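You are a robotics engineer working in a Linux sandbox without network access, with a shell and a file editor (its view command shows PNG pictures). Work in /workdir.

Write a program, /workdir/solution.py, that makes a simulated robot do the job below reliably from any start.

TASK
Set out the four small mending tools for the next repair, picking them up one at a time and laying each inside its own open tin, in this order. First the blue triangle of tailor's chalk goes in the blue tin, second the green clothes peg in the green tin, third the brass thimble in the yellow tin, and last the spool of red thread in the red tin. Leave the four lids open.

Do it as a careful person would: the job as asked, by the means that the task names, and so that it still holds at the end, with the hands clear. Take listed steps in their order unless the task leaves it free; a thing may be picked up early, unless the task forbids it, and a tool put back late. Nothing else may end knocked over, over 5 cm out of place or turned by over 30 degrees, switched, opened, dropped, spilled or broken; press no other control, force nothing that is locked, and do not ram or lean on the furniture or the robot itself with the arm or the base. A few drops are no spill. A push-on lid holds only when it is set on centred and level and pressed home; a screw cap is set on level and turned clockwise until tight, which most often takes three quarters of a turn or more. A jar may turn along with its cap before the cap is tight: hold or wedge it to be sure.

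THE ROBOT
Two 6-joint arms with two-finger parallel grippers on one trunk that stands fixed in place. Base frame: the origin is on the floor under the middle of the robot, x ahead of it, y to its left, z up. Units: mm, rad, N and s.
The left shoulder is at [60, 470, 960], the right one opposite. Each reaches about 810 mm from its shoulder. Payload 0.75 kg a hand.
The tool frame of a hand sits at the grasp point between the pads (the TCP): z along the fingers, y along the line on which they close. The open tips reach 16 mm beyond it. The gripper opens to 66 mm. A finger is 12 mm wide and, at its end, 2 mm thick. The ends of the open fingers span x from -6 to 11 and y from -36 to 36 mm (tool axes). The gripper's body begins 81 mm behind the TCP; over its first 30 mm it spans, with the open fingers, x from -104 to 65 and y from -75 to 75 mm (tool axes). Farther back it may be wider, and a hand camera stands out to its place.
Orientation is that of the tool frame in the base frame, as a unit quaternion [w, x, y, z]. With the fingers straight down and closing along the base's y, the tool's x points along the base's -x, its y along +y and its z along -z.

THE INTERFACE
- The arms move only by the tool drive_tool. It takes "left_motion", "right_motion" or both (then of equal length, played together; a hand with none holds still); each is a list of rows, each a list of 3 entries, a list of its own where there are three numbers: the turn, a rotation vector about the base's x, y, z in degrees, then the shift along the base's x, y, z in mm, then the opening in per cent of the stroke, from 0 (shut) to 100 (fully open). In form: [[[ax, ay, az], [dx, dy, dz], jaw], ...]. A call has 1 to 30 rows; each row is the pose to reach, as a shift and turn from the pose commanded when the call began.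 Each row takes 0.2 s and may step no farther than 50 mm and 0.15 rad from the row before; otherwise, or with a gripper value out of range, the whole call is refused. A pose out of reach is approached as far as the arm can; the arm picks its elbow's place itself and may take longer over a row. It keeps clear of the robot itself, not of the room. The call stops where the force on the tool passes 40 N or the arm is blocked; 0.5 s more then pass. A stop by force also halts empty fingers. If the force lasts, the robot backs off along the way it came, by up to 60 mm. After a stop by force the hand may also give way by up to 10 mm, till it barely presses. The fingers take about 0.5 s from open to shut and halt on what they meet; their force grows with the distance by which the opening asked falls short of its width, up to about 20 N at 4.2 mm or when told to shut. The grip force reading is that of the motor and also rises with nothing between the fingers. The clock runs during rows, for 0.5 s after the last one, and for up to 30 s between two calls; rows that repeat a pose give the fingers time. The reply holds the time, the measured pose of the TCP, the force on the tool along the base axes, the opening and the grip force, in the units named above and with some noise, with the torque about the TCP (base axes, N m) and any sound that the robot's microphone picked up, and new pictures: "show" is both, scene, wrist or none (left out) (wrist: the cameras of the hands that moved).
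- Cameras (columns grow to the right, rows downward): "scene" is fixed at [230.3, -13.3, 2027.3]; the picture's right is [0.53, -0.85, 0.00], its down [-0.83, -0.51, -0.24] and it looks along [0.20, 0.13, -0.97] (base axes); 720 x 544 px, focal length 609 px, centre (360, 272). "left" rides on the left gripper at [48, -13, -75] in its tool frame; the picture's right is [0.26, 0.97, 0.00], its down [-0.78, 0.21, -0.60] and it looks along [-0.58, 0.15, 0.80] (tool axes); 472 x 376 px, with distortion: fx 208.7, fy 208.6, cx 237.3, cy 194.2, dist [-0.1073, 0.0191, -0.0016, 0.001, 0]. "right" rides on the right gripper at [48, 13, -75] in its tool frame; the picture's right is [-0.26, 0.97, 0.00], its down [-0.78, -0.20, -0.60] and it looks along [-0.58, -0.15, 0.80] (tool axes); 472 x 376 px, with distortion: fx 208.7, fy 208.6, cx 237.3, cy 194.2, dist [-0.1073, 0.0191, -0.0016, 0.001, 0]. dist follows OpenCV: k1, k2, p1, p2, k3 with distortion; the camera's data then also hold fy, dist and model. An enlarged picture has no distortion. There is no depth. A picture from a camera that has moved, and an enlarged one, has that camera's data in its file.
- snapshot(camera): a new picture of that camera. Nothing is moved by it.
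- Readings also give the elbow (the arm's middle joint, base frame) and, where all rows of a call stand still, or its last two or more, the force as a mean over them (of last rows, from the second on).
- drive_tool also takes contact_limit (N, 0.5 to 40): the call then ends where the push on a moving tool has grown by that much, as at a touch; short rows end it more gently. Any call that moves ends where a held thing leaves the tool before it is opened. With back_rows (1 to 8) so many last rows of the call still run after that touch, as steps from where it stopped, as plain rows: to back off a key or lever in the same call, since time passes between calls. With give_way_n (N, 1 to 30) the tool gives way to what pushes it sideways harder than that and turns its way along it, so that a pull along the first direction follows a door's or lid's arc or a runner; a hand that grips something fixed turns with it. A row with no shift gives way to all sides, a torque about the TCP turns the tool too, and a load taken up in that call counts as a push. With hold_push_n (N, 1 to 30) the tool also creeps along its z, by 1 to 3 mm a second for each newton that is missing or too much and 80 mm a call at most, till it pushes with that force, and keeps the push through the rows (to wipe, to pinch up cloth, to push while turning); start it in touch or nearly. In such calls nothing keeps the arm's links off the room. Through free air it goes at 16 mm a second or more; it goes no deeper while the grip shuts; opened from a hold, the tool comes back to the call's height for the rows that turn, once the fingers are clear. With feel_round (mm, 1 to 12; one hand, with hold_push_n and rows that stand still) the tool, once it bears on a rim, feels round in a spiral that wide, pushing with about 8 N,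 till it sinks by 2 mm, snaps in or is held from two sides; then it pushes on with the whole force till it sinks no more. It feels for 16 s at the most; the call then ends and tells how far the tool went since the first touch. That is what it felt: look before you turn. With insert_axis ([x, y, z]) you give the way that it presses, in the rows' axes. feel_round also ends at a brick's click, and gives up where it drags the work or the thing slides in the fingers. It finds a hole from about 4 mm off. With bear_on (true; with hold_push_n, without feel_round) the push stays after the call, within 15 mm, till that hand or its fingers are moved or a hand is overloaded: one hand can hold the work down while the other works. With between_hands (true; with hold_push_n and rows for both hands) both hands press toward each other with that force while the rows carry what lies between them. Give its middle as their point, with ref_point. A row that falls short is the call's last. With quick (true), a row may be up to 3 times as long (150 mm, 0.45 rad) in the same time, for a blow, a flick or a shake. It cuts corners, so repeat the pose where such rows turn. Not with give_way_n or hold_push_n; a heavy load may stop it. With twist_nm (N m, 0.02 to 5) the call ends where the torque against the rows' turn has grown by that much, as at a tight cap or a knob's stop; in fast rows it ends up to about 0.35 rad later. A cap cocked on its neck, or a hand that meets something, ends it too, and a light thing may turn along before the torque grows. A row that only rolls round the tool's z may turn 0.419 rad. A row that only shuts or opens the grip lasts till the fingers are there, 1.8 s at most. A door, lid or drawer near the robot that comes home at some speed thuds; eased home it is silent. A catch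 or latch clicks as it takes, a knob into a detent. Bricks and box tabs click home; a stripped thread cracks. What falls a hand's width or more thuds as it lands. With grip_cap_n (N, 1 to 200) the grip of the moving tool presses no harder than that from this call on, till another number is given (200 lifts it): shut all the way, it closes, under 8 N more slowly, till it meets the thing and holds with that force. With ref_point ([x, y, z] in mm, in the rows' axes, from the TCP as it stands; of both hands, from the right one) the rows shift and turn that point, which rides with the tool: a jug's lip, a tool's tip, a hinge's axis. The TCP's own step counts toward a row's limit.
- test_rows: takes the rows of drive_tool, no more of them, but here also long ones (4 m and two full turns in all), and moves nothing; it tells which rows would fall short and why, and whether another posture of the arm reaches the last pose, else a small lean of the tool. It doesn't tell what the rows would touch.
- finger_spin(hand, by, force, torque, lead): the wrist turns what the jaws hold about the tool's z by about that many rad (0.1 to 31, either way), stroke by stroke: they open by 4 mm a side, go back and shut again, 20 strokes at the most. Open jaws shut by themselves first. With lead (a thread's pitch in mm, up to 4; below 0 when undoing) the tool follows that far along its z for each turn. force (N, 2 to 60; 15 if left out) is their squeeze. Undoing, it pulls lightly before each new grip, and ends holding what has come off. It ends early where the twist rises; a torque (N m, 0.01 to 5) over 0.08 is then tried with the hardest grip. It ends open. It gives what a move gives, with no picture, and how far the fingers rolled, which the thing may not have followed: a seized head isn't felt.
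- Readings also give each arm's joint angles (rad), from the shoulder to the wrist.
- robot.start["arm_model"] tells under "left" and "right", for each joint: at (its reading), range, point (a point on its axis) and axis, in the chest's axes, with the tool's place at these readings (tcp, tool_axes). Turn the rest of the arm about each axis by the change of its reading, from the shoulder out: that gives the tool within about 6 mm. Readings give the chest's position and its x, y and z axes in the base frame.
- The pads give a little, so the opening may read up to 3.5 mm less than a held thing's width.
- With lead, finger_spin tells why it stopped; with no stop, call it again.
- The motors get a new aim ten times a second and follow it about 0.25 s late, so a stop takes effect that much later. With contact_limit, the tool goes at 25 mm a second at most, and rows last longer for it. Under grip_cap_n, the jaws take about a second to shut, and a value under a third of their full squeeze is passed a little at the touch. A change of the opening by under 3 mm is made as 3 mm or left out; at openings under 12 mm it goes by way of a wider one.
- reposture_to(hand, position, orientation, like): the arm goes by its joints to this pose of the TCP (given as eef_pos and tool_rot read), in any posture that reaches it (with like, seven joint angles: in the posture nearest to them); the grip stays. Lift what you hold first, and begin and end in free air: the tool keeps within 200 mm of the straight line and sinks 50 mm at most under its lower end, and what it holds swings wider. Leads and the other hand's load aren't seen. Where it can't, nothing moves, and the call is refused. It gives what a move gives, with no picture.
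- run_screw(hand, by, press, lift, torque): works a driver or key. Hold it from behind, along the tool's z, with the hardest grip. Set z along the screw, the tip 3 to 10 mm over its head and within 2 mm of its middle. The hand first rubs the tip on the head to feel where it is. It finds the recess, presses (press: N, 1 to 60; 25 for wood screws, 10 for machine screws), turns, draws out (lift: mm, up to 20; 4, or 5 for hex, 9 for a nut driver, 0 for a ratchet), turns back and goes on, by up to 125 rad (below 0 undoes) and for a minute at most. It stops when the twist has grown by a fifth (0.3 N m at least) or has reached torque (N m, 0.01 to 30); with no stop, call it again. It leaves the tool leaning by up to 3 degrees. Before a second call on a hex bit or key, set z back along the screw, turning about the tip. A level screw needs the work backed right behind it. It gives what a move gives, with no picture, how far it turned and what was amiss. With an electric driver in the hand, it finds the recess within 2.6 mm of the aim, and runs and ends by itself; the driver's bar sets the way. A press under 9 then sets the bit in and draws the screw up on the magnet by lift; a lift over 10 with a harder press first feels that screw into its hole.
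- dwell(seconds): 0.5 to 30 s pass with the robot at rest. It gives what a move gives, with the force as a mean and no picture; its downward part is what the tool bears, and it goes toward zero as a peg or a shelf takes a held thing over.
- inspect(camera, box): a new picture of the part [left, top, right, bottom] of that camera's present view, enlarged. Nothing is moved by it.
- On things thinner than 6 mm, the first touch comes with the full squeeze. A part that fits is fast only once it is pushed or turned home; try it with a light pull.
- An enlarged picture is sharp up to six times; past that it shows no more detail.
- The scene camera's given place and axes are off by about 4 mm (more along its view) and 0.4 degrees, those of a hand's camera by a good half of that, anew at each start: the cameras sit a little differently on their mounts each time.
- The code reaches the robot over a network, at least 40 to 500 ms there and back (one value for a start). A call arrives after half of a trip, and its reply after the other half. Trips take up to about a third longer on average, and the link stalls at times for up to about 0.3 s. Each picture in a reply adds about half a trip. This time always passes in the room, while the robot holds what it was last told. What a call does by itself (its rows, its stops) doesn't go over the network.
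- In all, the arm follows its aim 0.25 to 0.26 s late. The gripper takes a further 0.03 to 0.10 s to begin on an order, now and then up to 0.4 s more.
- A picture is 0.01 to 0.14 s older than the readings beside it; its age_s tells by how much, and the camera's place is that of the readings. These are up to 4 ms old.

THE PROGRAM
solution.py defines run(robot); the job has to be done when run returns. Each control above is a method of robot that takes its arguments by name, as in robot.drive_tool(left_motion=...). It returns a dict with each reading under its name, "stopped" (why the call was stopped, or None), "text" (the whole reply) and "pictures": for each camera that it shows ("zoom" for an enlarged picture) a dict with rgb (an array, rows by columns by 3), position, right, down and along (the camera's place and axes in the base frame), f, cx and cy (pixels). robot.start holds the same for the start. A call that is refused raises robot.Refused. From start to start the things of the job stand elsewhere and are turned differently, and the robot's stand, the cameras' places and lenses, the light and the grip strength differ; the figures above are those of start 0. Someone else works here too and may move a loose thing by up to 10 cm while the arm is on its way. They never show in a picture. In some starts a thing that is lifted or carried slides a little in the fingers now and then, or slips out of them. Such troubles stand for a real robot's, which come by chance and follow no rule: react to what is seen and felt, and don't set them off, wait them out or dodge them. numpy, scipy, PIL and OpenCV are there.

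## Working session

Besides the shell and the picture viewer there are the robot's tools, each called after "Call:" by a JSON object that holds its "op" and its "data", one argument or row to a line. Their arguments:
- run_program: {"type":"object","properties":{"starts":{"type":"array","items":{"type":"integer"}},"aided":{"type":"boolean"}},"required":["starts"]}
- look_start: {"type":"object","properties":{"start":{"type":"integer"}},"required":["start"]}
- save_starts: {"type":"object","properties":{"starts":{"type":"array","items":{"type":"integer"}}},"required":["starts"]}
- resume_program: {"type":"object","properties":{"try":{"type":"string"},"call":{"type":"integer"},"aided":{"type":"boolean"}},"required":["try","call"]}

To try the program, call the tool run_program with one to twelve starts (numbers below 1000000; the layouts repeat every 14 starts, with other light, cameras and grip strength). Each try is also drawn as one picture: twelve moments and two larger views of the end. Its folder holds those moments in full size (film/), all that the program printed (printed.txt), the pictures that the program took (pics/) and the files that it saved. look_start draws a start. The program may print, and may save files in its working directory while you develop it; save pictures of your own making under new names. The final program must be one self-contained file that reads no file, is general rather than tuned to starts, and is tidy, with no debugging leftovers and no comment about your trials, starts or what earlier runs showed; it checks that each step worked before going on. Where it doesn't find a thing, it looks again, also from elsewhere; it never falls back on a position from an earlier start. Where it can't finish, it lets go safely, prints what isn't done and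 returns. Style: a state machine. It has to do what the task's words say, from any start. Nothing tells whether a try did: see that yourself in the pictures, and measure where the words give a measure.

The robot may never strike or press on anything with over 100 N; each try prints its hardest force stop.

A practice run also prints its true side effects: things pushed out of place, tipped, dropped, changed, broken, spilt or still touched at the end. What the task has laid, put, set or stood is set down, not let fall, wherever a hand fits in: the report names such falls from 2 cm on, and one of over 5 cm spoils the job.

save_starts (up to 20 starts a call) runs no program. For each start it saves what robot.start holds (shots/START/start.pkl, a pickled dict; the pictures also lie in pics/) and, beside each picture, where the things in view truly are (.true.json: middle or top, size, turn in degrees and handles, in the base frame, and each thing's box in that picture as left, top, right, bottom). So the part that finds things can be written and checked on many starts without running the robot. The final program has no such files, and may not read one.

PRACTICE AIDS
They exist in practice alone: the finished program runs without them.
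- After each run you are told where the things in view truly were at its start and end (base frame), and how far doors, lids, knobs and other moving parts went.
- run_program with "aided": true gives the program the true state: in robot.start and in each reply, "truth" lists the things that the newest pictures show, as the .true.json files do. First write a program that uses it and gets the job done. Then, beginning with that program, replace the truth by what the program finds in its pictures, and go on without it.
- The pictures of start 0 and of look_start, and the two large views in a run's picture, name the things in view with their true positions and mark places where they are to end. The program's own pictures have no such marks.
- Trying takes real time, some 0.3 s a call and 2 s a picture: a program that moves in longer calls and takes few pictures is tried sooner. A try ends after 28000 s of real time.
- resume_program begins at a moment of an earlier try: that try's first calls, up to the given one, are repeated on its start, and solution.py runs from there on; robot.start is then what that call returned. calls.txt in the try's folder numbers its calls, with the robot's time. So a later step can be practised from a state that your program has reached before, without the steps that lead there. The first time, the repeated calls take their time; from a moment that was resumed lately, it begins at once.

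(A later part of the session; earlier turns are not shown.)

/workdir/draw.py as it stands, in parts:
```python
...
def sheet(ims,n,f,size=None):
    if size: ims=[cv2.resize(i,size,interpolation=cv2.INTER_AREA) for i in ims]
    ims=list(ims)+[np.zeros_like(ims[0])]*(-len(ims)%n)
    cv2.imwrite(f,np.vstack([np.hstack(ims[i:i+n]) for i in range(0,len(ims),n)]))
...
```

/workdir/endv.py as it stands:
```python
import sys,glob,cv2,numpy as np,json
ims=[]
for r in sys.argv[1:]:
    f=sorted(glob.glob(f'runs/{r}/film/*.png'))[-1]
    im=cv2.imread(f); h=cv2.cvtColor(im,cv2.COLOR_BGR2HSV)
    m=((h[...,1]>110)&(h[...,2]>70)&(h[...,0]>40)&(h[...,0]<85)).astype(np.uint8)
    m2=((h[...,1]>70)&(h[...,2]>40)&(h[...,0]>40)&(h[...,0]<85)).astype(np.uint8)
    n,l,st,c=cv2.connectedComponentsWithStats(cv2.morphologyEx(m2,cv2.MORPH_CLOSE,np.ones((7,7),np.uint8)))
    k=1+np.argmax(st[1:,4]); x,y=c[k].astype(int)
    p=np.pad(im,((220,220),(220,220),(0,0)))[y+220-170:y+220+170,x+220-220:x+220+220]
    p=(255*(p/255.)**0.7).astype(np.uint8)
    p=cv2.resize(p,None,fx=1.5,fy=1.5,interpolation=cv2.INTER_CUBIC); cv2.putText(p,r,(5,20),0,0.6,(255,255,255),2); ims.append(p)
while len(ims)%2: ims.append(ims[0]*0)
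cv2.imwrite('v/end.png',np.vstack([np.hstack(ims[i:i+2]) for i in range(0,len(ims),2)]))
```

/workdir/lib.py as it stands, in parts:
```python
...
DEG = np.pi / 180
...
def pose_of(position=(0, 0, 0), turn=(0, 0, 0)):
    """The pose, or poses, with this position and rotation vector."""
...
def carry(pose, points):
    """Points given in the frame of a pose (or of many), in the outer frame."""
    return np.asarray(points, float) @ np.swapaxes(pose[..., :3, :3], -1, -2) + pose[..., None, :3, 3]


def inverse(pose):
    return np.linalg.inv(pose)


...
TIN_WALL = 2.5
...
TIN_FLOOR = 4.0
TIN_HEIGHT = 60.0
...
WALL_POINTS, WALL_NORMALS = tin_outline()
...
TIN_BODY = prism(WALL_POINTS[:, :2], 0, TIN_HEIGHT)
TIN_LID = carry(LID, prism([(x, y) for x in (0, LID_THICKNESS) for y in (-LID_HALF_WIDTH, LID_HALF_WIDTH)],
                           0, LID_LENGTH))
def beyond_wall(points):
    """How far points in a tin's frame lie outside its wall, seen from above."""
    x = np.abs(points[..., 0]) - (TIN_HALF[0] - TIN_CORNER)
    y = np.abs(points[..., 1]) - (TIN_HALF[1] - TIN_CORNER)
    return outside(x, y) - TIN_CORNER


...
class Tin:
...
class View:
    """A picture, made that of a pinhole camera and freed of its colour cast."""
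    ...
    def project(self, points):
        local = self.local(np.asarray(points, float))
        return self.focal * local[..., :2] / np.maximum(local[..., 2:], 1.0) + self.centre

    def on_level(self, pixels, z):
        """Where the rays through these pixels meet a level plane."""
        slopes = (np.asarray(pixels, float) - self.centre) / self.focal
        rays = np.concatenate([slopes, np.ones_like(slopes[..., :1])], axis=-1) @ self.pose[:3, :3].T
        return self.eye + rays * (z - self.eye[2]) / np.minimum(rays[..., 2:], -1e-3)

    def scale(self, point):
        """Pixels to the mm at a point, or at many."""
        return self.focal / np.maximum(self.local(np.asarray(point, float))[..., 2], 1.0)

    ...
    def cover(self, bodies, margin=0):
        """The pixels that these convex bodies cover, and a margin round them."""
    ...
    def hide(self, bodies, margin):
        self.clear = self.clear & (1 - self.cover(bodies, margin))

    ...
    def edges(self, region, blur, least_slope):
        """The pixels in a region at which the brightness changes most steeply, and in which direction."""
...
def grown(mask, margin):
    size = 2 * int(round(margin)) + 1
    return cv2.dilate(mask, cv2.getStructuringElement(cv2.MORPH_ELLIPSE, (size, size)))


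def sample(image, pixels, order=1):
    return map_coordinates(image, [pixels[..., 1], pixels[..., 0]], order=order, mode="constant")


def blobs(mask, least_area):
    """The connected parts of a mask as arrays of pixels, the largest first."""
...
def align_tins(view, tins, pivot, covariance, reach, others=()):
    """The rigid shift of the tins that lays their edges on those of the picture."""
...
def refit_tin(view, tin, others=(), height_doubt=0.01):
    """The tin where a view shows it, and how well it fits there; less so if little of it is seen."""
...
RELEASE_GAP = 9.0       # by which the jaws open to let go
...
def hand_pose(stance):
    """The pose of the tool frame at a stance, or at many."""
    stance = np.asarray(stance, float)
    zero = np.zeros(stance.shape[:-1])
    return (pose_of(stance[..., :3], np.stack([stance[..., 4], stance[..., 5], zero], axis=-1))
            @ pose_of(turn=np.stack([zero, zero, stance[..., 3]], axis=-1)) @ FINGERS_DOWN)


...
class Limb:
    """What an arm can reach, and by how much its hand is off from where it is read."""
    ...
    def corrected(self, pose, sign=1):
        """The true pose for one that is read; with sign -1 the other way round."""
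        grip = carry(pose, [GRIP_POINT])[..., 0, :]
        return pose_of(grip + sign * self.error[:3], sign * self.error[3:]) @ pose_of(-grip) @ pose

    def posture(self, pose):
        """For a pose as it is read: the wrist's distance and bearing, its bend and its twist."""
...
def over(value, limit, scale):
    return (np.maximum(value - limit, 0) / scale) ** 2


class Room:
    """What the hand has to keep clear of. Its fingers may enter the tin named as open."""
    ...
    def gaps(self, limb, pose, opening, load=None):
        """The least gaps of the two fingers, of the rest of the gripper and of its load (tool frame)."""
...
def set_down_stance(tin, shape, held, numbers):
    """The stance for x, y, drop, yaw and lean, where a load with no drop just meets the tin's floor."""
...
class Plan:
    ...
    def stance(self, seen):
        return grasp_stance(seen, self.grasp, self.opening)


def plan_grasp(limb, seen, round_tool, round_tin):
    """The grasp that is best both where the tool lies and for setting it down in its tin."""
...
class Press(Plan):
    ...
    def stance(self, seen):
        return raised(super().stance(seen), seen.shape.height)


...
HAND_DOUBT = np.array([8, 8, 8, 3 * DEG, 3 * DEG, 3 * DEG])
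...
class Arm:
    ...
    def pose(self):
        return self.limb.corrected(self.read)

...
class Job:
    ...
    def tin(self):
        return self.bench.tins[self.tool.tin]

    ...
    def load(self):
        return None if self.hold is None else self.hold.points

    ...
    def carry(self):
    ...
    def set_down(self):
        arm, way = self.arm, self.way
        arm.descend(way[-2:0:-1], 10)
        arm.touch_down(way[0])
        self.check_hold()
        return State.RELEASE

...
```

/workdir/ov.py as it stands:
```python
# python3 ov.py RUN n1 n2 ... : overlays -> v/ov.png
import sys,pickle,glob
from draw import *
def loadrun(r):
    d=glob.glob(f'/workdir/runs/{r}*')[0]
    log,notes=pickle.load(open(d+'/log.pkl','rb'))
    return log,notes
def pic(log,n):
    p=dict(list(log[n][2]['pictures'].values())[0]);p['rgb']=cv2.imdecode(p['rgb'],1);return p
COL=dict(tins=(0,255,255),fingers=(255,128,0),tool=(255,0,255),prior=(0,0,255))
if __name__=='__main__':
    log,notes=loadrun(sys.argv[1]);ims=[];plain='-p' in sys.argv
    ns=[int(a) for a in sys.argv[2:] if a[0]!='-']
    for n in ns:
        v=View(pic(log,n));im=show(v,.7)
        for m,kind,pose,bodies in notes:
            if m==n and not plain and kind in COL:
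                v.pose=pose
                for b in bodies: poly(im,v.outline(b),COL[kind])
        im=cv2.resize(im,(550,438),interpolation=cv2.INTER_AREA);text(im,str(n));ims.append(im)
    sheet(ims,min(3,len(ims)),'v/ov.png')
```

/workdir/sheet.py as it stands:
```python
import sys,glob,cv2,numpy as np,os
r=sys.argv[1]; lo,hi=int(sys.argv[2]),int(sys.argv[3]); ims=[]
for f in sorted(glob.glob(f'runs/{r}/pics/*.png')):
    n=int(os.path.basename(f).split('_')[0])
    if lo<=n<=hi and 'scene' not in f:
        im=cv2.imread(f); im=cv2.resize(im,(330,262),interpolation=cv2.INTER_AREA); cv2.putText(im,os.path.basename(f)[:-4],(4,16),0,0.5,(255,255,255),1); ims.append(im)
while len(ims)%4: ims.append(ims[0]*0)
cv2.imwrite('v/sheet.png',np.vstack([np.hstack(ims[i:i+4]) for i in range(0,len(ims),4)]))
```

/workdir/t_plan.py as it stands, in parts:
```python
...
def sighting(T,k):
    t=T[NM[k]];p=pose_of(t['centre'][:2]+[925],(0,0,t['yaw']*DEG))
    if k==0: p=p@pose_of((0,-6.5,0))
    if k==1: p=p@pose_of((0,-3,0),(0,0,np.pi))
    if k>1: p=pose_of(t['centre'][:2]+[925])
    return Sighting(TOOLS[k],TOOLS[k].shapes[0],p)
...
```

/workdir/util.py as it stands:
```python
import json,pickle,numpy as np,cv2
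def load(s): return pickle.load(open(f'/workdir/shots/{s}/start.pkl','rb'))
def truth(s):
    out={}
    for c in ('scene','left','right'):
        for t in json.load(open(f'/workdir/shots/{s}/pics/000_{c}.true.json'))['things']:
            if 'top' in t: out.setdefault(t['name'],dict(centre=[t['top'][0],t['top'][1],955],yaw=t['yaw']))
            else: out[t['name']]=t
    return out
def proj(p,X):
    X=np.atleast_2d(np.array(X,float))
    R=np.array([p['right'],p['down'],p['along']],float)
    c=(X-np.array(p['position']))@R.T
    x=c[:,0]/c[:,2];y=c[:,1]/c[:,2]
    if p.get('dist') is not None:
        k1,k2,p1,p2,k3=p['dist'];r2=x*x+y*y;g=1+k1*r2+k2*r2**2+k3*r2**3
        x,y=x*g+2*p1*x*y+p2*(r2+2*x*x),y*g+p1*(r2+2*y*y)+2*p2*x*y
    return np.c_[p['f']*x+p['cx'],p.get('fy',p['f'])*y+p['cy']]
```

```bash
cd /workdir; for r in 213 224; do ls runs/021_start$r/pics | grep png | sed 's/.png//' | tr '\n' ' '; echo; echo; done
```

```text
000_left 000_right 000_scene 004_scene 005_zoom 008_left 012_left 020_left 030_left 032_left 038_left 041_left 044_left 067_left 071_scene 072_zoom 075_left 079_left 088_left 095_left 097_left 104_left 106_left 110_left 132_left 136_scene 137_zoom 140_right 145_right 153_right 164_right 166_right 174_right 176_right 180_right 201_right 206_scene 207_zoom 209_right 213_right 219_scene 220_zoom 223_right 229_scene 230_zoom 233_right 239_scene 240_zoom 243_right 249_scene 251_left 253_left 255_left 257_left 259_left 264_right 266_right 268_right 271_right 276_right 282_right 284_right 290_right 292_right 297_right 315_right 

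000_left 000_right 000_scene 003_scene 004_zoom 007_left 010_left 019_left 028_left 030_left 039_left 042_left 044_left 063_left 067_scene 068_zoom 071_left 073_left 081_left 089_left 092_left 098_left 101_left 107_left 131_left 136_scene 137_zoom 140_right 143_right 148_right 162_right 166_right 174_right 176_right 185_right 188_right 190_right 192_right 212_right 217_zoom 218_scene 219_zoom 220_zoom 224_right 228_left 230_left 233_left 235_left 237_left 242_right 244_right 246_right 248_right 252_scene 253_zoom 254_zoom 258_right 262_left 264_left 266_left 269_left 271_left 273_left 276_right 278_right 281_right 285_scene 287_right 289_right 293_scene 294_zoom 295_zoom 298_right 303_left 305_left 307_left 309_left 312_right 315_right 317_right 321_scene 323_right 325_right 329_scene 330_zoom 331_zoom 334_right 339_left 341_left 343_left 345_left 348_right 350_right 352_right 355_right 359_scene 360_zoom 361_zoom 364_right 367_scene 368_zoom 370_right 373_right 376_right 384_right 386_right 392_right 395_right 398_right 417_right 
```

```bash
cd /workdir && python3 sheet.py 021_start213 206 282; cp v/sheet.png v/s213.png; python3 sheet.py 021_start224 212 295
```

```text
(no output)
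```

View /workdir/v/s213.png

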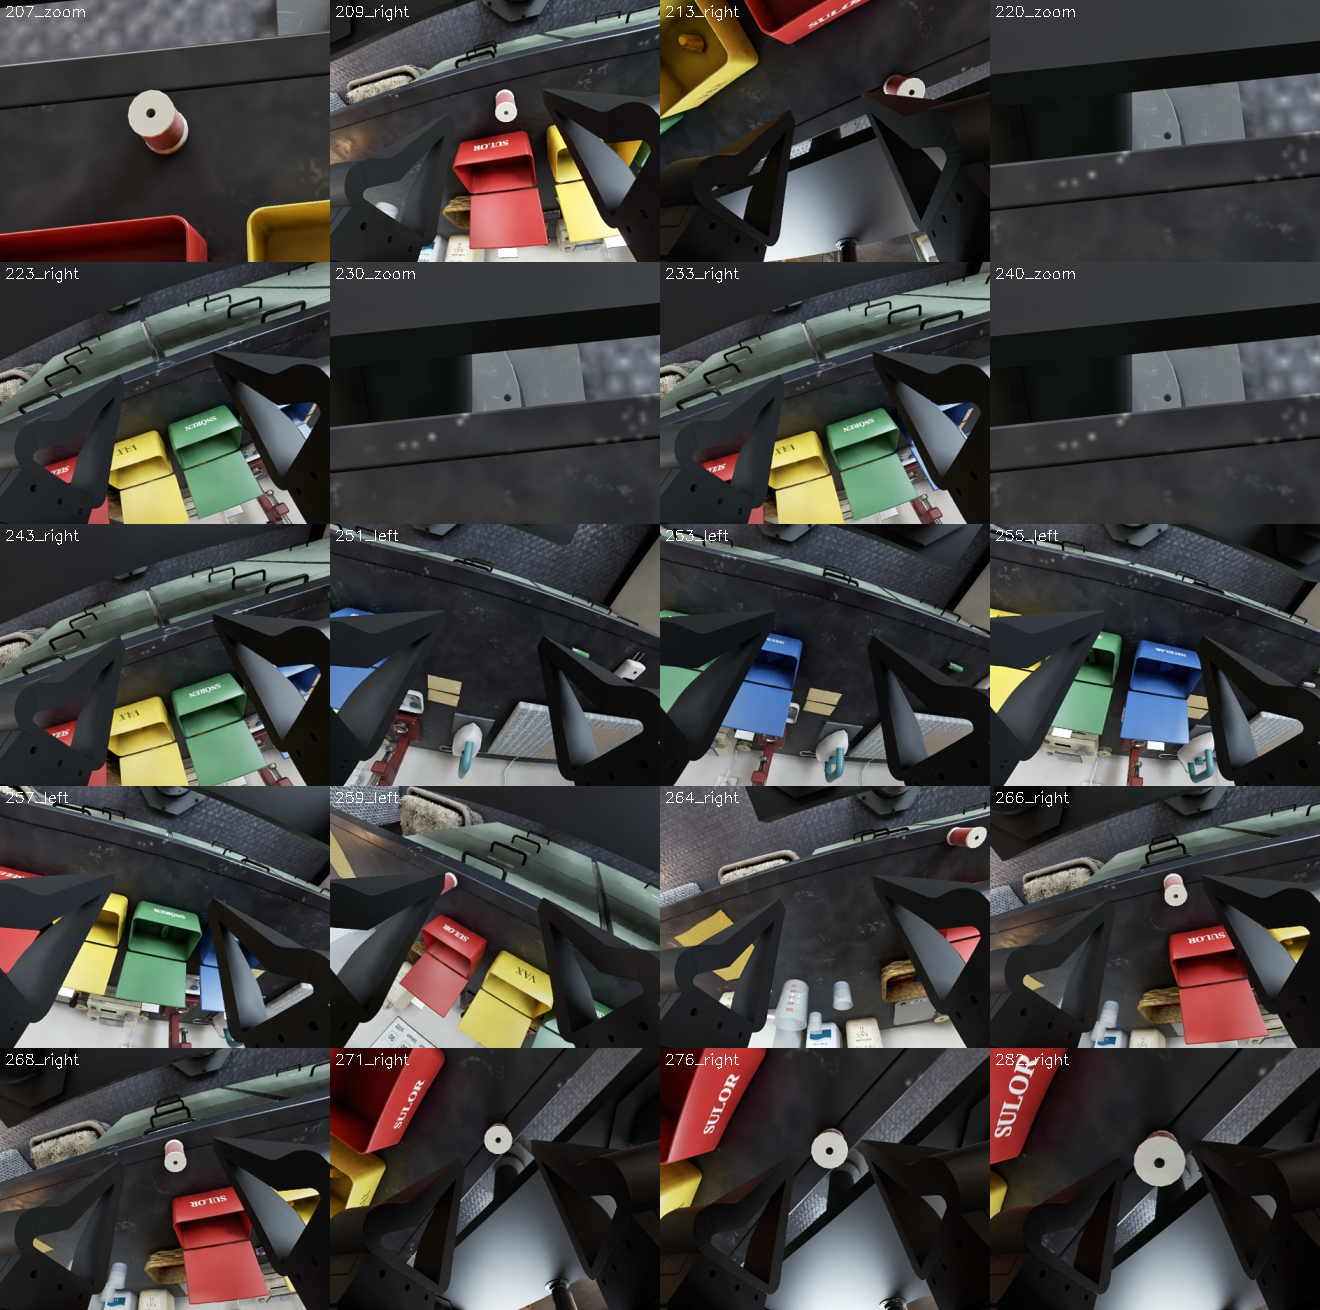

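View /workdir/v/sheet.png

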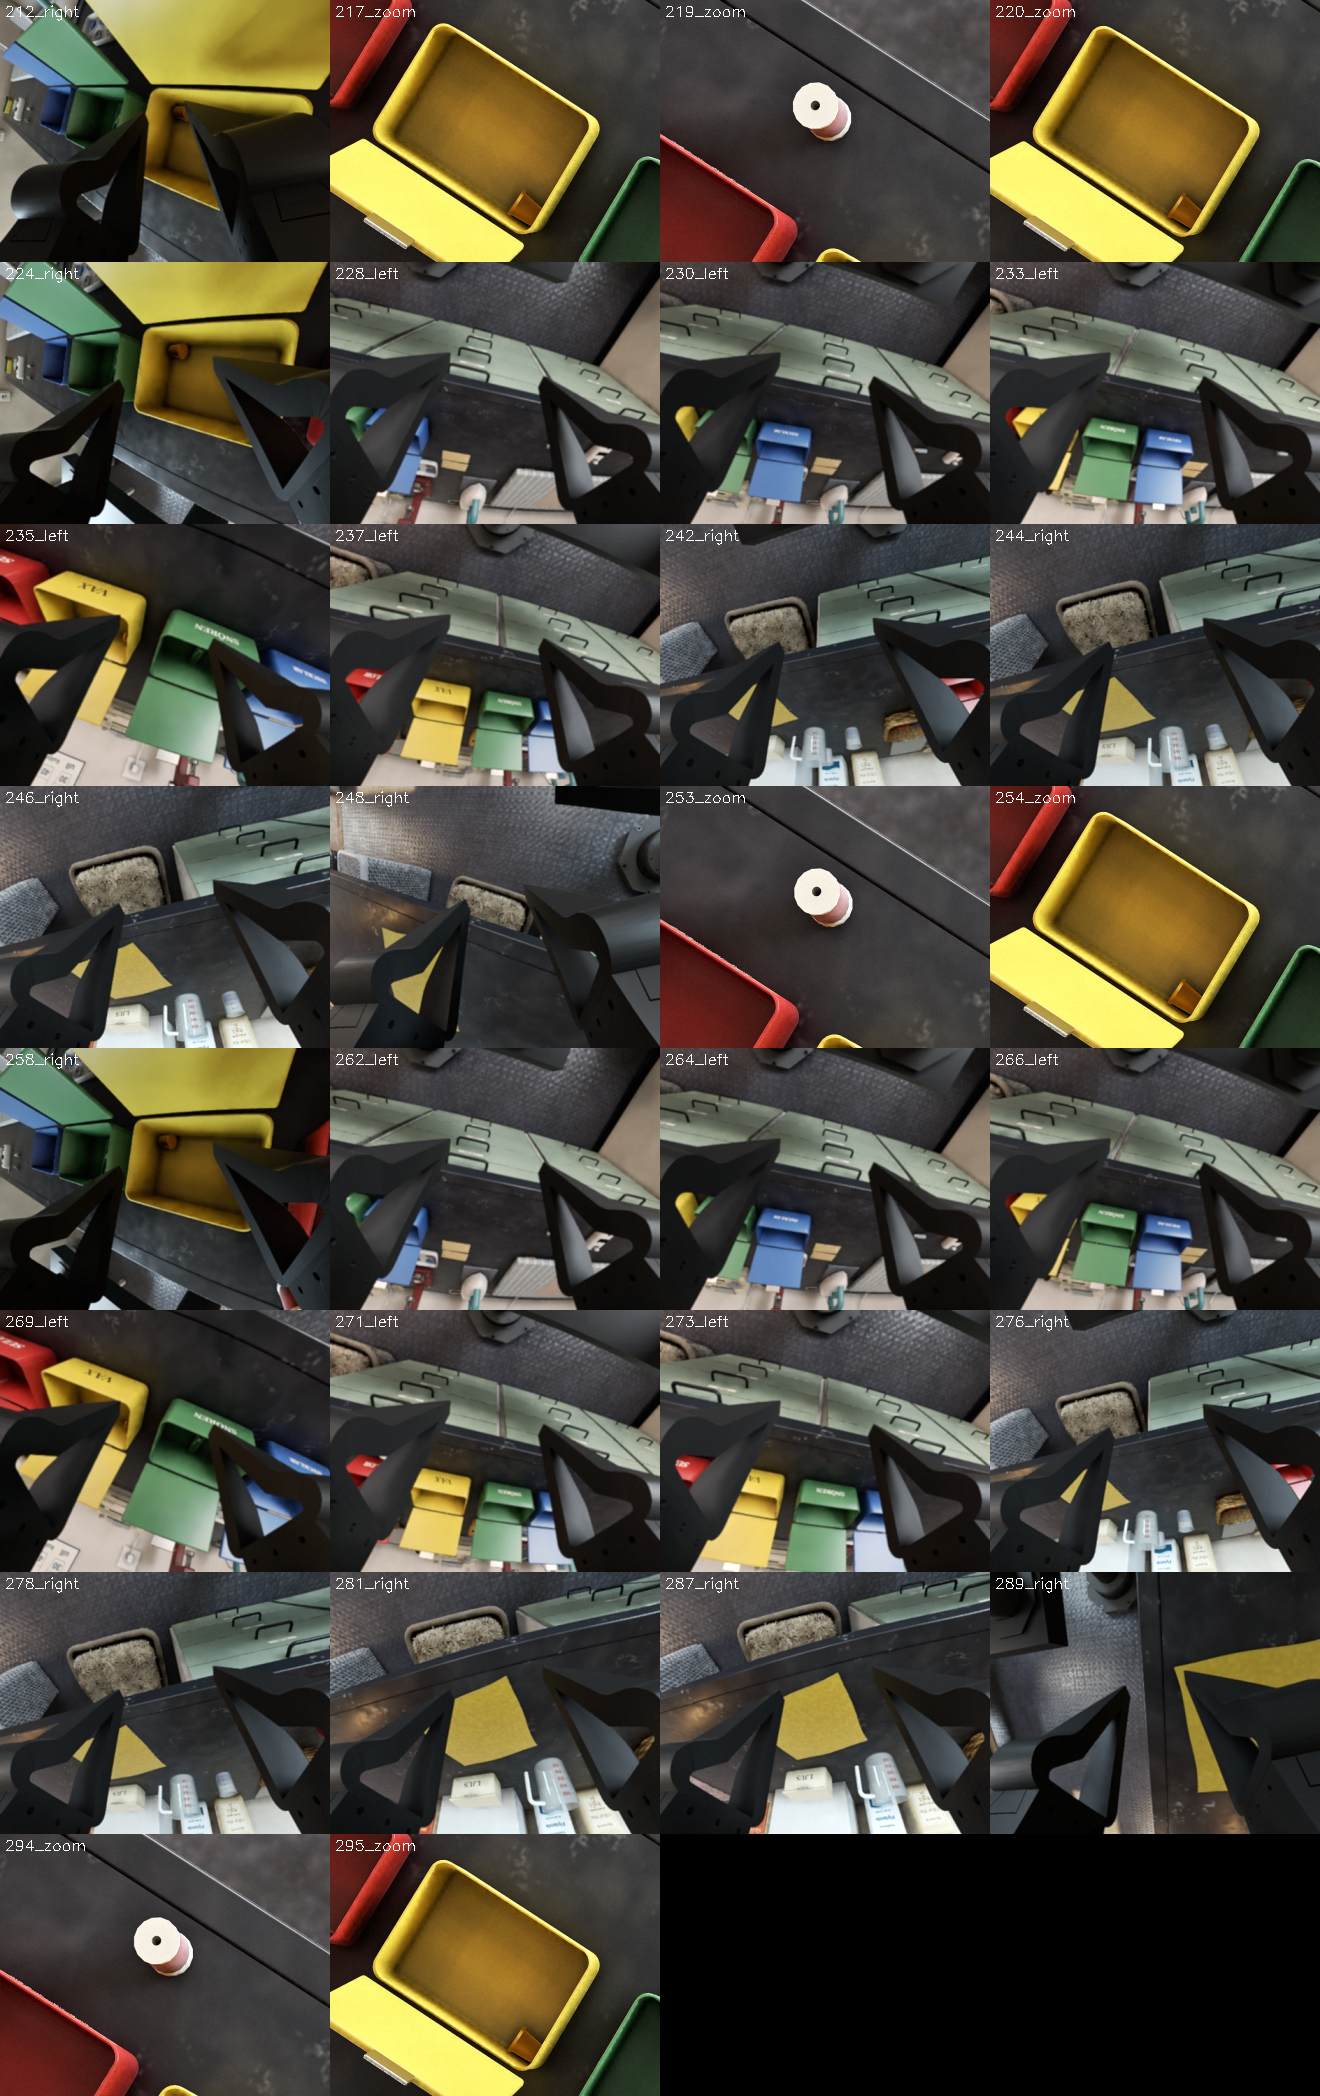

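```bash
cd /workdir; for r in 013_start70 019_start28; do grep -n 'brass\|^plan\|touched\|SLID\|lies_in' runs/$r/trace.txt | sed 's/np.float64(\([^)]*\))/\1/g' | awk '/locate brass/{p=1} p&&!/^[0-9]*:tool/{print} /lies_in yellow True/{p=0}' | cut -c1-130; echo; done; cat t_plan.py; cat t_in.py
```

```text
204:locate brass#0 (446.3 -3.6 928.6) y0 m0.90
206:plan 1.0 c116 [245.  31. -15.] 0.0 41.0 [591.1 -21.9 17.7 y-193.7 l-31.9,-32.5]
207:plan -1.0 c100 [-110.   29.   15.] 0.0 41.0 [590.9 23.4 16.4 y-167.7 l31.6,-31.1]
214:sight brass#0 (446.9 -3.1 928.6) y0 m0.88 in hand [-46.2 -14.2 109.7]
222:sight brass#0 (445.9 -2.4 928.6) y0 m0.86 in hand [-36.9  13.4  74.2]
232:sight brass#0 (447.3 -2.2 928.6) y0 m0.93 in hand [-15.3   5.5  23.4]
244:touched; off by [1.8 2.8 -3.0 y0.3 l0.6,-0.4]
250:sight brass#0 (446.8 -1.5 928.6) y0 m0.91 in hand [-1.3  2.8 -1.9]
261:SLID [2.  0.  1.5] [0. 0. 0.]
289:touched; off by [1.3 0.2 -3.9 y-0.0 l-0.0,-0.3]
303:lies_in yellow True

333:locate brass#0 (452.3 -11.0 931.2) y0 m0.90
335:plan 1.0 c105 [287.  30. -15.] 0.0 41.0 [595.8 -31.1 16.8 y167.2 l-31.6,-31.4]
336:plan -1.0 c97 [268.  29.  15.] 0.0 41.0 [595.7 14.3 15.8 y191.2 l31.9,-30.5]
343:sight brass#0 (451.9 -11.2 931.2) y0 m0.91 in hand [-35.3  -3.6 111.5]
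350:sight brass#0 (450.9 -11.5 931.2) y0 m0.91 in hand [-37.3  16.9  77.6]
365:sight brass#0 (452.1 -11.0 931.2) y0 m0.86 in hand [-13.9   9.9  24.7]
375:touched; off by [-0.4 1.3 -2.3 y0.6 l-0.0,-0.3]
381:sight brass#0 (452.4 -10.5 931.2) y0 m0.88 in hand [ 1.9  1.4 -0.1]
396:DROP brass align [566.9 8.1 1047.6 y197.8 l36.6,-38.5]
407:locate brass#1 (451.1 166.8 931.2) y-48 m0.88
409:plan 1.0 c109 [-90.  32. -14.] -2.0 41.0 [595.6 -31.2 17.9 y167.0 l-31.5,-31.2]
410:plan -1.0 c634 [ 90.  34. -39.] -2.0 30.0 [597.2 -3.1 21.9 y200.1 l18.9,-37.8]
417:sight brass#1 (451.5 165.0 931.2) y-47 m0.89 in hand [-49.2   1.5 101.4]
424:sight brass#1 (450.2 165.9 931.2) y-48 m0.86 in hand [-38.6 -12.7  65.9]
436:sight brass#1 (451.2 166.1 931.2) y-48 m0.87 in hand [-12.6  -8.   23.7]
449:touched; off by [-0.0 0.3 -1.8 y-0.3 l-0.1,-0.1]
455:sight brass#1 (451.5 166.6 931.2) y-49 m0.84 in hand [ 2.3 -0.5 -0.6]
460:touched; off by [-0.5 -0.1 -0.8 y0.5 l-0.1,-0.6]
466:sight brass#1 (451.5 166.9 931.2) y-49 m0.83 in hand [ 2.2 -0.7 -0.7]
470:touched; off by [-1.0 -0.4 -0.6 y0.3 l-0.1,-0.4]
476:sight brass#1 (451.4 166.9 931.2) y-49 m0.84 in hand [ 2.1 -1.  -0.6]
511:touched; off by [-2.3 0.3 0.7 y-0.1 l-0.2,0.6]
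521:lies_in yellow False
526:lies_in yellow True

from util import load,truth
from lib import *
import time,sys
NM=['tailors chalk','clothes peg','thimble','thread spool']
def sighting(T,k):
    t=T[NM[k]];p=pose_of(t['centre'][:2]+[925],(0,0,t['yaw']*DEG))
    if k==0: p=p@pose_of((0,-6.5,0))
    if k==1: p=p@pose_of((0,-3,0),(0,0,np.pi))
    if k>1: p=pose_of(t['centre'][:2]+[925])
    return Sighting(TOOLS[k],TOOLS[k].shapes[0],p)
def dense(q): return np.vstack([np.linspace(a,b,8) for a,b in zip(q,q[1:])])
def f(q): return '[%.0f %.0f %.0f y%.0f l%.0f,%.0f]'%(*q[:3],*np.degrees(q[3:]))
if __name__=='__main__':
  for s in map(int,sys.argv[1:]):
    st=load(s);T=truth(s)
    tins=[Tin(c,pose_of(T[c+' hinged tin']['centre'][:2]+[925])) for c in('blue','green','yellow','red')]
    S=[sighting(T,k) for k in range(4)]
    for k,seen in enumerate(S):
        t0=time.time();tin=tins[k]
        limb=Limb(st,'left' if tin.pose[1,3]>=0 else 'right')
        A=Room(925,tins,S[k+1:]);B=Room(925,tins,S[k+1:],tin)
        p=plan_grasp(limb,seen,A,B);g=p.stance(seen);held=inverse(hand_pose(g))@seen.pose;ld=carry(held,seen.shape.points)
        d=set_down_stance(tin,seen.shape,held,p.set_down);o=seen.shape.span+RELEASE_GAP
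        up=climb(limb,A,g,p.opening,ld,seen.shape.height+10-seen.shape.grip_height);dn=climb(limb,B,d,o,ld)
        r=[limb.unwound(up[-1])]+route(limb,A,up[-1],dn[-1],seen.shape.width,ld)
        rest=hand_pose(d)@held
        def rep(room,q,o,l):
            P=hand_pose(dense(q));po=limb.posture(P);return 'gap %s D%.0f tw%.0f'%(room.gaps(limb,P,o,l).min(0).round().astype(int),po[0].max(),np.abs(po[3]).max()/DEG)
        print(s,k,'c%.0f'%p.cost,'pit%.0f roll%.0f off%.0f o%.0f yaw%.0f'%(p.grasp[1]/DEG,p.grasp[2]/DEG,p.grasp[3],p.opening,wrap(g[3])/DEG),rep(A,up,p.opening,None),'|',len(r),rep(A,r,seen.shape.width,ld),'|',f(d-np.r_[tin.pose[:3,3],0,0,0]),'drop%.0f tilt%.0f'%(max(p.set_down[2],0),np.degrees(np.arccos(min(1,rest[2,2])))),rep(B,dn,o,ld),'%.1fs'%(time.time()-t0))
# in-tin measure for all tins in the CHECK/PEER views: full (tool already stowed) and empty ones
import lib,glob,re
from ov import *
def measure(view,tin,tins,inset,blur,thr,least):
    floor, mouth = (view.cover([carry(tin.pose, WALL_POINTS - i * WALL_NORMALS + (0, 0, h))]) for i, h in ((TIN_WALL + inset, TIN_FLOOR), (TIN_WALL + 4, TIN_HEIGHT)))
    s = view.scale(tin.pose[:3, 3]); lids = view.cover([carry(o.pose, TIN_LID) for o in tins], 12 * s)
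    reg=floor & mouth & (1 - lids)
    px,_=view.edges(reg,max(blur*s,1),thr/s)
    m=np.zeros_like(reg);m[px[:,1],px[:,0]]=1
    return sum(len(b) for b in blobs(m,least*s))/s,(reg&view.clear).sum()/s/s
OPT=[(8,1.4,.05,0),(8,1.4,.05,10),(10,1.4,.05,10),(10,1.0,.07,10),(8,1.0,.08,8)]
P=[];E=[]
for d in sorted(sum((glob.glob(f'runs/{r}*') for r in sys.argv[1:]),[])):
    log,notes=loadrun(d[5:])
    last={}
    for m,k,pose,b in notes:
        if k.startswith('in:') and log[m][0]=='snapshot': last[k[3:]]=m
    for m in sorted({x[0] for x in notes if x[1]=='tins'}):
        N=[x for x in notes if x[0]==m];T=[x for x in N if x[1]=='tins'][-1]
        if len(T[3])!=8 or any(x[1]=='edges' for x in N): continue
        v=View(pic(log,m));v.pose=T[2]
        for x in N:
            if x[1]=='fingers': v.hide(x[3],2)
        tins=[]
        for c,b in zip(('blue','green','yellow','red'),T[3][::2]):
            A=np.linalg.lstsq(np.c_[TIN_BODY,np.ones(len(b))],b,rcond=None)[0].T;tins.append(Tin(c,np.vstack([A,[0,0,0,1]])))
        for tin in tins:
            if tin.colour not in last or not .7<v.scale(tin.pose[:3,3])<2.5 or (m!=last[tin.colour] and (m>=last[tin.colour]-25 or not sample(v.clear,v.project(tin.pose[:3,3])[None],0)[0])): continue
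            r=[measure(v,tin,tins,*o) for o in OPT]
            if m==last[tin.colour]: P.append((d[5:],m,tin.colour,[round(a[0]) for a in r]))
            elif m<last[tin.colour]-25 and r[0][1]>2500: E.append((d[5:],m,tin.colour,[round(a[0]) for a in r]))
print(len(P),len(E))
for p in sorted(P,key=lambda p:p[3][1])[:9]: print('full',p)
for p in sorted(E,key=lambda p:-p[3][1])[:9]: print('empty',p)
```

```bash
cd /workdir && cat > t_far.py <<'E'
from t_plan import *
import lib
def strain(margin):
    def f(self, pose):
        distance, _, bend, twist = self.posture(self.corrected(pose, -1))
        bend_limit = np.where(np.abs(twist) > 2, 1.75, 2.05)
        return (over(distance, self.upper + self.fore - margin, 4) + over(np.abs(twist), self.twist_limit - 0.3, 0.05) + over(bend, bend_limit, 0.04))
    return f
for s,k in ((0,2),(2,1)):
  st=load(s);T=truth(s)
  tins=[Tin(c,pose_of(T[c+' hinged tin']['centre'][:2]+[925])) for c in('blue','green','yellow','red')]
  S=[sighting(T,j) for j in range(4)]
  for margin in (26,20,14,8):
    Limb.strain=strain(margin)
    for side in ('left','right'):
        seen=S[k];tin=tins[k];limb=Limb(st,side)
        A=Room(925,tins,S[k+1:]);B=Room(925,tins,S[k+1:],tin)
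        p=plan_grasp(limb,seen,A,B);g=p.stance(seen);held=inverse(hand_pose(g))@seen.pose;ld=carry(held,seen.shape.points)
        d=set_down_stance(tin,seen.shape,held,p.set_down);o=seen.shape.span+RELEASE_GAP
        rest=hand_pose(d)@held;P=hand_pose(d)
        print(s,k,margin,side,'c%.0f'%p.cost,'pit%.0f roll%.0f'%(p.grasp[1]/DEG,p.grasp[2]/DEG),f(d-np.r_[tin.pose[:3,3],0,0,0]),'drop%.0f tilt%.0f'%(max(p.set_down[2],0),np.degrees(np.arccos(min(1,rest[2,2])))),'jaw slope %.0f'%np.degrees(np.arcsin(abs(P[2,1]))),B.gaps(limb,P,o,ld).round(),'D%.0f'%limb.posture(P)[0], 'of %.0f'%(limb.upper+limb.fore))
E
python3 t_far.py; grep -l 'OUT-OF-REACH' runs/01[3-9]*/trace.txt
```

```text
0 2 26 left c124 pit32 roll-15 [12 -23 33 y-194 l-32,-33] drop19 tilt11 jaw slope 21 [ 5.  6. 20.  5.] D596 of 606
0 2 26 right c93 pit29 roll15 [12 22 30 y-169 l32,-30] drop16 tilt12 jaw slope 23 [ 6.  6. 21.  5.] D590 of 606
0 2 20 left c108 pit29 roll-15 [12 -23 31 y-193 l-32,-32] drop17 tilt12 jaw slope 22 [ 5.  6. 20.  5.] D599 of 606
0 2 20 right c82 pit27 roll15 [12 22 28 y-170 l31,-29] drop14 tilt13 jaw slope 24 [ 6.  7. 21.  5.] D594 of 606
0 2 14 left c94 pit30 roll-15 [12 -23 30 y-191 l-32,-30] drop16 tilt11 jaw slope 23 [ 6.  6. 20.  5.] D603 of 606
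0 2 14 right c73 pit27 roll15 [13 22 29 y-170 l29,-29] drop15 tilt10 jaw slope 22 [ 8.  8. 20.  7.] D600 of 606
0 2 8 left c83 pit27 roll-15 [12 -22 29 y-190 l-31,-29] drop15 tilt13 jaw slope 24 [ 7.  6. 21.  5.] D606 of 606
0 2 8 right c63 pit26 roll15 [13 20 28 y-171 l27,-28] drop14 tilt10 jaw slope 21 [ 9.  8. 19.  8.] D605 of 606
2 1 26 left c95 pit21 roll6 [13 -11 23 y-189 l-21,-27] drop6 tilt23 jaw slope 15 [ 5.  9.  6. 10.] D589 of 606
2 1 26 right c118 pit28 roll-5 [-1 13 26 y-162 l25,-19] drop14 tilt22 jaw slope 17 [ 5.  3.  5. 12.] D590 of 606
2 1 20 left c86 pit21 roll6 [12 -11 23 y-189 l-20,-26] drop6 tilt22 jaw slope 15 [ 6.  9.  6. 12.] D593 of 606
2 1 20 right c107 pit-6 roll10 [11 8 29 y-181 l25,-18] drop0 tilt28 jaw slope 25 [ 7. 19.  7.  8.] D597 of 606
2 1 14 left c78 pit20 roll6 [12 -9 23 y-189 l-18,-25] drop6 tilt21 jaw slope 14 [ 7.  9.  6. 14.] D597 of 606
2 1 14 right c89 pit-4 roll10 [12 8 27 y-180 l24,-18] drop0 tilt26 jaw slope 24 [ 8. 19.  7.  9.] D601 of 606
2 1 8 left c71 pit16 roll6 [12 -7 22 y-188 l-17,-24] drop4 tilt21 jaw slope 13 [ 8.  9.  6. 16.] D603 of 606
2 1 8 right c75 pit-3 roll9 [12 8 26 y-180 l23,-17] drop0 tilt24 jaw slope 23 [ 8. 19.  7. 10.] D605 of 606
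runs/016_start3/trace.txt
```

```bash
cd /workdir; cat ov.py | head -20; cat util.py; cat runs/021_start224/pics/217_zoom.json; echo; cat runs/021_start224/pics/224_right.json
```

```text
# python3 ov.py RUN n1 n2 ... : overlays -> v/ov.png
import sys,pickle,glob
from draw import *
def loadrun(r):
    d=glob.glob(f'/workdir/runs/{r}*')[0]
    log,notes=pickle.load(open(d+'/log.pkl','rb'))
    return log,notes
def pic(log,n):
    p=dict(list(log[n][2]['pictures'].values())[0]);p['rgb']=cv2.imdecode(p['rgb'],1);return p
COL=dict(tins=(0,255,255),fingers=(255,128,0),tool=(255,0,255),prior=(0,0,255))
if __name__=='__main__':
    log,notes=loadrun(sys.argv[1]);ims=[];plain='-p' in sys.argv
    ns=[int(a) for a in sys.argv[2:] if a[0]!='-']
    for n in ns:
        v=View(pic(log,n));im=show(v,.7)
        for m,kind,pose,bodies in notes:
            if m==n and not plain and kind in COL:
                v.pose=pose
                for b in bodies: poly(im,v.outline(b),COL[kind])
        im=cv2.resize(im,(550,438),interpolation=cv2.INTER_AREA);text(im,str(n));ims.append(im)
import json,pickle,numpy as np,cv2
def load(s): return pickle.load(open(f'/workdir/shots/{s}/start.pkl','rb'))
def truth(s):
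    out={}
    for c in ('scene','left','right'):
        for t in json.load(open(f'/workdir/shots/{s}/pics/000_{c}.true.json'))['things']:
            if 'top' in t: out.setdefault(t['name'],dict(centre=[t['top'][0],t['top'][1],955],yaw=t['yaw']))
            else: out[t['name']]=t
    return out
def proj(p,X):
    X=np.atleast_2d(np.array(X,float))
    R=np.array([p['right'],p['down'],p['along']],float)
    c=(X-np.array(p['position']))@R.T
    x=c[:,0]/c[:,2];y=c[:,1]/c[:,2]
    if p.get('dist') is not None:
        k1,k2,p1,p2,k3=p['dist'];r2=x*x+y*y;g=1+k1*r2+k2*r2**2+k3*r2**3
        x,y=x*g+2*p1*x*y+p2*(r2+2*x*x),y*g+p1*(r2+2*y*y)+2*p2*x*y
    return np.c_[p['f']*x+p['cx'],p.get('fy',p['f'])*y+p['cy']]
{"position": [520.4, 162.8, 2016.4], "right": [-0.5229, 0.8524, 0.0], "down": [0.843, 0.5171, -0.1484], "along": [-0.1265, -0.0776, -0.9889], "f": 3267.9, "cx": 901.4, "cy": -88.9, "age_s": 0.069}
{"position": [567.5, -44.8, 1101.1], "right": [0.1732, -0.8571, -0.4852], "down": [-0.9821, -0.1875, -0.0193], "along": [-0.0744, 0.4799, -0.8742], "f": 208.7, "cx": 237.3, "cy": 194.2, "fy": 208.6, "dist": [-0.1073, 0.0191, -0.0016, 0.001, 0], "model": "radial", "age_s": 0.034}
```

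```bash
cd /workdir && cat > t_in2.py <<'E'
# dataset for lies_in: v/inset.pkl = list of (name, label, view, tin, tins)
import lib,glob,re,json,copy
from ov import *
C=('blue','green','yellow','red');D=[]
def tins_of(T):
    return [Tin(c,np.vstack([np.linalg.lstsq(np.c_[TIN_BODY,np.ones(len(b))],b,rcond=None)[0].T,[0,0,0,1]])) for c,b in zip(C,T[3][::2])]
def small(v): v=copy.copy(v); v.rgb=v.rgb.astype(np.float16); return v
for d in sorted(glob.glob('runs/01[2-9]*')):
    if not glob.glob(d+'/log.pkl'): continue
    log,notes=loadrun(d[5:]); last={}; tins=None; ne=0
    for m,k,pose,b in notes:
        if k.startswith('in:'): last[k[3:]]=m
    for m in sorted({x[0] for x in notes}):
        N=[x for x in notes if x[0]==m];T=[x for x in N if x[1]=='tins'];I=[x for x in N if x[1].startswith('in:')]
        if T and len(T[-1][3])==8: tins=tins_of(T[-1])
        if tins is None or log[m][0] not in('snapshot','inspect') or any(x[1]=='edges' for x in N): continue
        if log[m][0]=='snapshot' and not T: continue
        v=View(pic(log,m))
        if T: v.pose=T[-1][2]
        for x in N:
            if x[1]=='fingers': v.hide(x[3],2)
        if I:
            c=I[0][1][3:];tt=[Tin(c,I[0][3][0]) if t.colour==c else t for t in tins]
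            D.append((f'{d[5:]}:{m}:{c}:{log[m][0][:4]}','full' if m>=last[c]-8 else 'asked',small(v),tt[C.index(c)],tt))
        elif T:
            for tin in tins:
                if tin.colour in last and m<last[tin.colour]-45 and .8<v.scale(tin.pose[:3,3])<2.5 and sample(v.clear,v.project(tin.pose[:3,3])[None],0)[0] and ne<6 and (v.eye-tin.pose[:3,3])[2]>1.2*np.linalg.norm((v.eye-tin.pose[:3,3])[:2]):
                    ne+=1;D.append((f'{d[5:]}:{m}:{tin.colour}:snap','empty',small(v),tin,tins))
for r,ns in (('020_start210',('275_right','280_zoom')),('021_start224',('212_right','217_zoom','224_right','258_right','298_right','334_right'))):
    for n in ns:
        p=json.load(open(f'runs/{r}/pics/{n}.json'));p['rgb']=cv2.imread(f'runs/{r}/pics/{n}.png')[...,::-1];v=View(p)
        tins=[Tin(c,pose_of((584,y,925))) for c,y in zip(C,(309,156,-10,-170))]
        if 'zoom' in n: tins[2]=refit_tin(v,tins[2])[0]
        else:
            for _ in range(2):
                fit=align_tins(v,tins,v.eye,np.diag(HAND_DOUBT**2),20); v.pose=inverse(pose_of(v.eye+fit.shift[:3],fit.shift[3:])@pose_of(-v.eye))@v.pose
            v.clear&=grown((v.rgb.max(axis=2)<1.4*v.rgb.min(axis=2)+12).astype(np.uint8),3)==0
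        D.append((f'{r}:{n}','corner',small(v),tins[2],tins))
pickle.dump(D,open('v/inset.pkl','wb'))
import collections;print(collections.Counter(d[1] for d in D))
E
python3 t_in2.py; ls -la v/inset.pkl
cat > t_in3.py <<'E'
import pickle
from lib import *
D=pickle.load(open('v/inset.pkl','rb'))
def measure(view,tin,tins,inset,mouth_inset,thr,least,par):
    floor, mouth = (view.cover([carry(tin.pose, WALL_POINTS - i * WALL_NORMALS + (0, 0, h))]) for i, h in ((TIN_WALL + inset, TIN_FLOOR), (TIN_WALL + mouth_inset, TIN_HEIGHT)))
    s = view.scale(tin.pose[:3, 3]); lids = view.cover([carry(o.pose, TIN_LID) for o in tins], 12 * s)
    px,_=view.edges(floor & mouth & (1 - lids),max(1.4*s,1),thr/s)
    m=np.zeros_like(floor);m[px[:,1],px[:,0]]=1
    return sum(len(b) for b in blobs(m,least*s))/s
OPT=[(10,4,.05,10,0),(6,4,.05,10,0),(3,4,.05,10,0),(0,4,.05,10,0),(3,4,.07,10,0),(0,4,.08,10,0)]
R=[]
for n,l,v,t,ts in D:
    v.rgb=v.rgb.astype(np.float32);R.append((n,l,[round(measure(v,t,ts,*o)) for o in OPT]));v.rgb=None
for l,rev,k in (('full',1,7),('corner',1,8),('asked',-1,7),('empty',-1,8)):
    for r in sorted([r for r in R if r[1]==l],key=lambda r:rev*r[2][2])[:k]: print(r)
E
python3 t_in3.py
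```

```text
Counter({'full': 139, 'empty': 110, 'corner': 8, 'asked': 5})
-rw-r--r-- 1 agent agent 451593421 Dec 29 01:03 v/inset.pkl
('014_start100:118:green:snap', 'full', [0, 0, 0, 88, 0, 88])
('012_start25:327:red:insp', 'full', [0, 0, 10, 141, 0, 46])
('012_start25:89:blue:insp', 'full', [0, 0, 27, 68, 0, 0])
('019_start28:291:yellow:snap', 'full', [0, 0, 64, 107, 56, 57])
('013_start70:176:yellow:snap', 'full', [63, 63, 146, 178, 105, 81])
('014_start111:247:red:snap', 'full', [162, 162, 184, 185, 162, 162])
('014_start108:251:red:snap', 'full', [155, 155, 201, 214, 155, 155])
('021_start224:217_zoom', 'corner', [28, 68, 137, 186, 111, 64])
('020_start210:280_zoom', 'corner', [110, 130, 179, 205, 128, 123])
('020_start210:275_right', 'corner', [99, 123, 239, 282, 202, 172])
('021_start224:212_right', 'corner', [87, 162, 244, 264, 183, 183])
('021_start224:334_right', 'corner', [45, 92, 247, 256, 124, 66])
('021_start224:258_right', 'corner', [49, 94, 260, 300, 169, 151])
('021_start224:298_right', 'corner', [100, 173, 350, 382, 177, 96])
('021_start224:224_right', 'corner', [111, 177, 397, 418, 263, 173])
('015_start2:138:green:snap', 'asked', [36, 97, 245, 336, 221, 238])
('019_start35:306:yellow:snap', 'asked', [0, 13, 221, 223, 24, 0])
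('019_start35:281:yellow:snap', 'asked', [0, 36, 202, 208, 48, 0])
('019_start35:278:yellow:insp', 'asked', [0, 12, 31, 68, 0, 0])
('019_start35:303:yellow:insp', 'asked', [0, 12, 31, 71, 0, 0])
('012_start25:243:yellow:snap', 'empty', [0, 113, 167, 169, 38, 19])
('014_start103:9:blue:snap', 'empty', [0, 46, 155, 173, 97, 80])
('019_start40:46:blue:snap', 'empty', [12, 54, 151, 172, 91, 48])
('015_start2:47:green:snap', 'empty', [0, 24, 126, 160, 65, 53])
('014_start110:9:blue:snap', 'empty', [0, 45, 124, 146, 24, 0])
('019_start24:65:blue:snap', 'empty', [0, 11, 121, 124, 53, 11])
('012_start23:151:green:snap', 'empty', [0, 19, 115, 126, 20, 19])
('019_start40:9:blue:snap', 'empty', [0, 23, 110, 125, 70, 60])
```

```bash
cd /workdir && cat > t_in3.py <<'E'
import pickle
from lib import *
D=pickle.load(open('v/inset.pkl','rb'))
def measure(view,tin,tins,inset,band,thr,least,sine):
    floor, mouth = (view.cover([carry(tin.pose, WALL_POINTS - i * WALL_NORMALS + (0, 0, h))]) for i, h in ((TIN_WALL + inset, TIN_FLOOR), (TIN_WALL + 4, TIN_HEIGHT)))
    s = view.scale(tin.pose[:3, 3]); lids = view.cover([carry(o.pose, TIN_LID) for o in tins], 12 * s)
    px,nr=view.edges(floor & mouth & (1 - lids),max(1.4*s,1),thr/s)
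    a,b=(carry(inverse(tin.pose),view.on_level(q,tin.pose[2,3]+TIN_FLOOR)) for q in (px,px+nr[:,::-1]*(1,-1)))
    px=px[(beyond_wall(a)<-TIN_WALL-band)|(np.abs(beyond_wall(a)-beyond_wall(b))>sine*np.linalg.norm(a-b,axis=1))]
    m=np.zeros_like(floor);m[px[:,1],px[:,0]]=1
    return sum(len(b) for b in blobs(m,least*s))/s
OPT=[(10,0,.05,10,0),(3,10,.05,10,.6),(3,10,.05,8,.7),(0,10,.05,8,.7),(10,0,.04,10,0),(3,10,.04,10,.7)]
R=[]
for n,l,v,t,ts in D:
    v.rgb=v.rgb.astype(np.float32);R.append((n,l,[round(measure(v,t,ts,*o)) for o in OPT]));v.rgb=v.rgb.astype(np.float16)
for l,rev,k in (('full',1,7),('corner',1,8),('asked',-1,7),('empty',-1,6)):
    for r in sorted([r for r in R if r[1]==l],key=lambda r:rev*sum(r[2]))[:k]: print(r)
ims=[]
for n,l,v,t,ts in D:
    if n in ('014_start100:118:green:snap','019_start28:291:yellow:snap','015_start2:138:green:snap','012_start25:89:blue:insp'):
        im=(255*np.clip(v.rgb.astype(np.float32)/255,0,1)**.7).astype(np.uint8)[...,::-1].copy();im[v.clear==0]//=2
        cv2.polylines(im,[v.project(carry(t.pose,WALL_POINTS-12.5*WALL_NORMALS+(0,0,4))).astype(np.int32)],True,(255,0,255))
        im=cv2.resize(im,(330,262));cv2.putText(im,n,(3,14),0,.45,(255,255,255));ims.append(im)
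cv2.imwrite('v/sheet.png',np.hstack(ims))
E
python3 t_in3.py; grep -n 'lies_in' runs/014_start100/trace.txt
```

```text
('012_start25:89:blue:insp', 'full', [0, 0, 0, 0, 0, 0])
('012_start25:327:red:insp', 'full', [0, 0, 0, 0, 0, 0])
('012_start25:330:red:snap', 'full', [0, 0, 0, 0, 0, 0])
('014_start100:118:green:snap', 'full', [0, 0, 0, 0, 0, 0])
('019_start28:291:yellow:snap', 'full', [0, 0, 0, 0, 0, 0])
('013_start70:176:yellow:snap', 'full', [63, 63, 63, 63, 65, 65])
('014_start100:254:red:snap', 'full', [159, 159, 159, 159, 159, 159])
('021_start224:334_right', 'corner', [45, 54, 63, 63, 45, 54])
('021_start224:217_zoom', 'corner', [28, 77, 77, 80, 28, 79])
('021_start224:258_right', 'corner', [49, 67, 67, 75, 49, 67])
('021_start224:212_right', 'corner', [87, 92, 93, 101, 87, 84])
('020_start210:275_right', 'corner', [99, 110, 110, 111, 99, 110])
('021_start224:298_right', 'corner', [100, 113, 120, 120, 100, 112])
('020_start210:280_zoom', 'corner', [110, 118, 116, 116, 142, 136])
('021_start224:224_right', 'corner', [111, 137, 146, 150, 111, 137])
('015_start2:138:green:snap', 'asked', [36, 40, 40, 40, 36, 40])
('019_start35:306:yellow:snap', 'asked', [0, 11, 9, 11, 0, 0])
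('019_start35:278:yellow:insp', 'asked', [0, 0, 0, 0, 0, 0])
('019_start35:281:yellow:snap', 'asked', [0, 0, 0, 0, 0, 0])
('019_start35:303:yellow:insp', 'asked', [0, 0, 0, 0, 0, 0])
('014_start106:178:yellow:snap', 'empty', [36, 36, 71, 71, 116, 116])
('014_start106:9:blue:snap', 'empty', [41, 41, 50, 50, 63, 63])
('019_start40:133:green:snap', 'empty', [41, 29, 29, 29, 96, 80])
('019_start34:161:green:snap', 'empty', [47, 47, 47, 47, 51, 51])
('019_start34:9:blue:snap', 'empty', [30, 30, 30, 30, 68, 65])
('015_start8:8:green:snap', 'empty', [26, 27, 36, 38, 51, 54])
100:lies_in blue True
202:lies_in green False
213:lies_in green True
342:lies_in yellow True
446:lies_in red True
```

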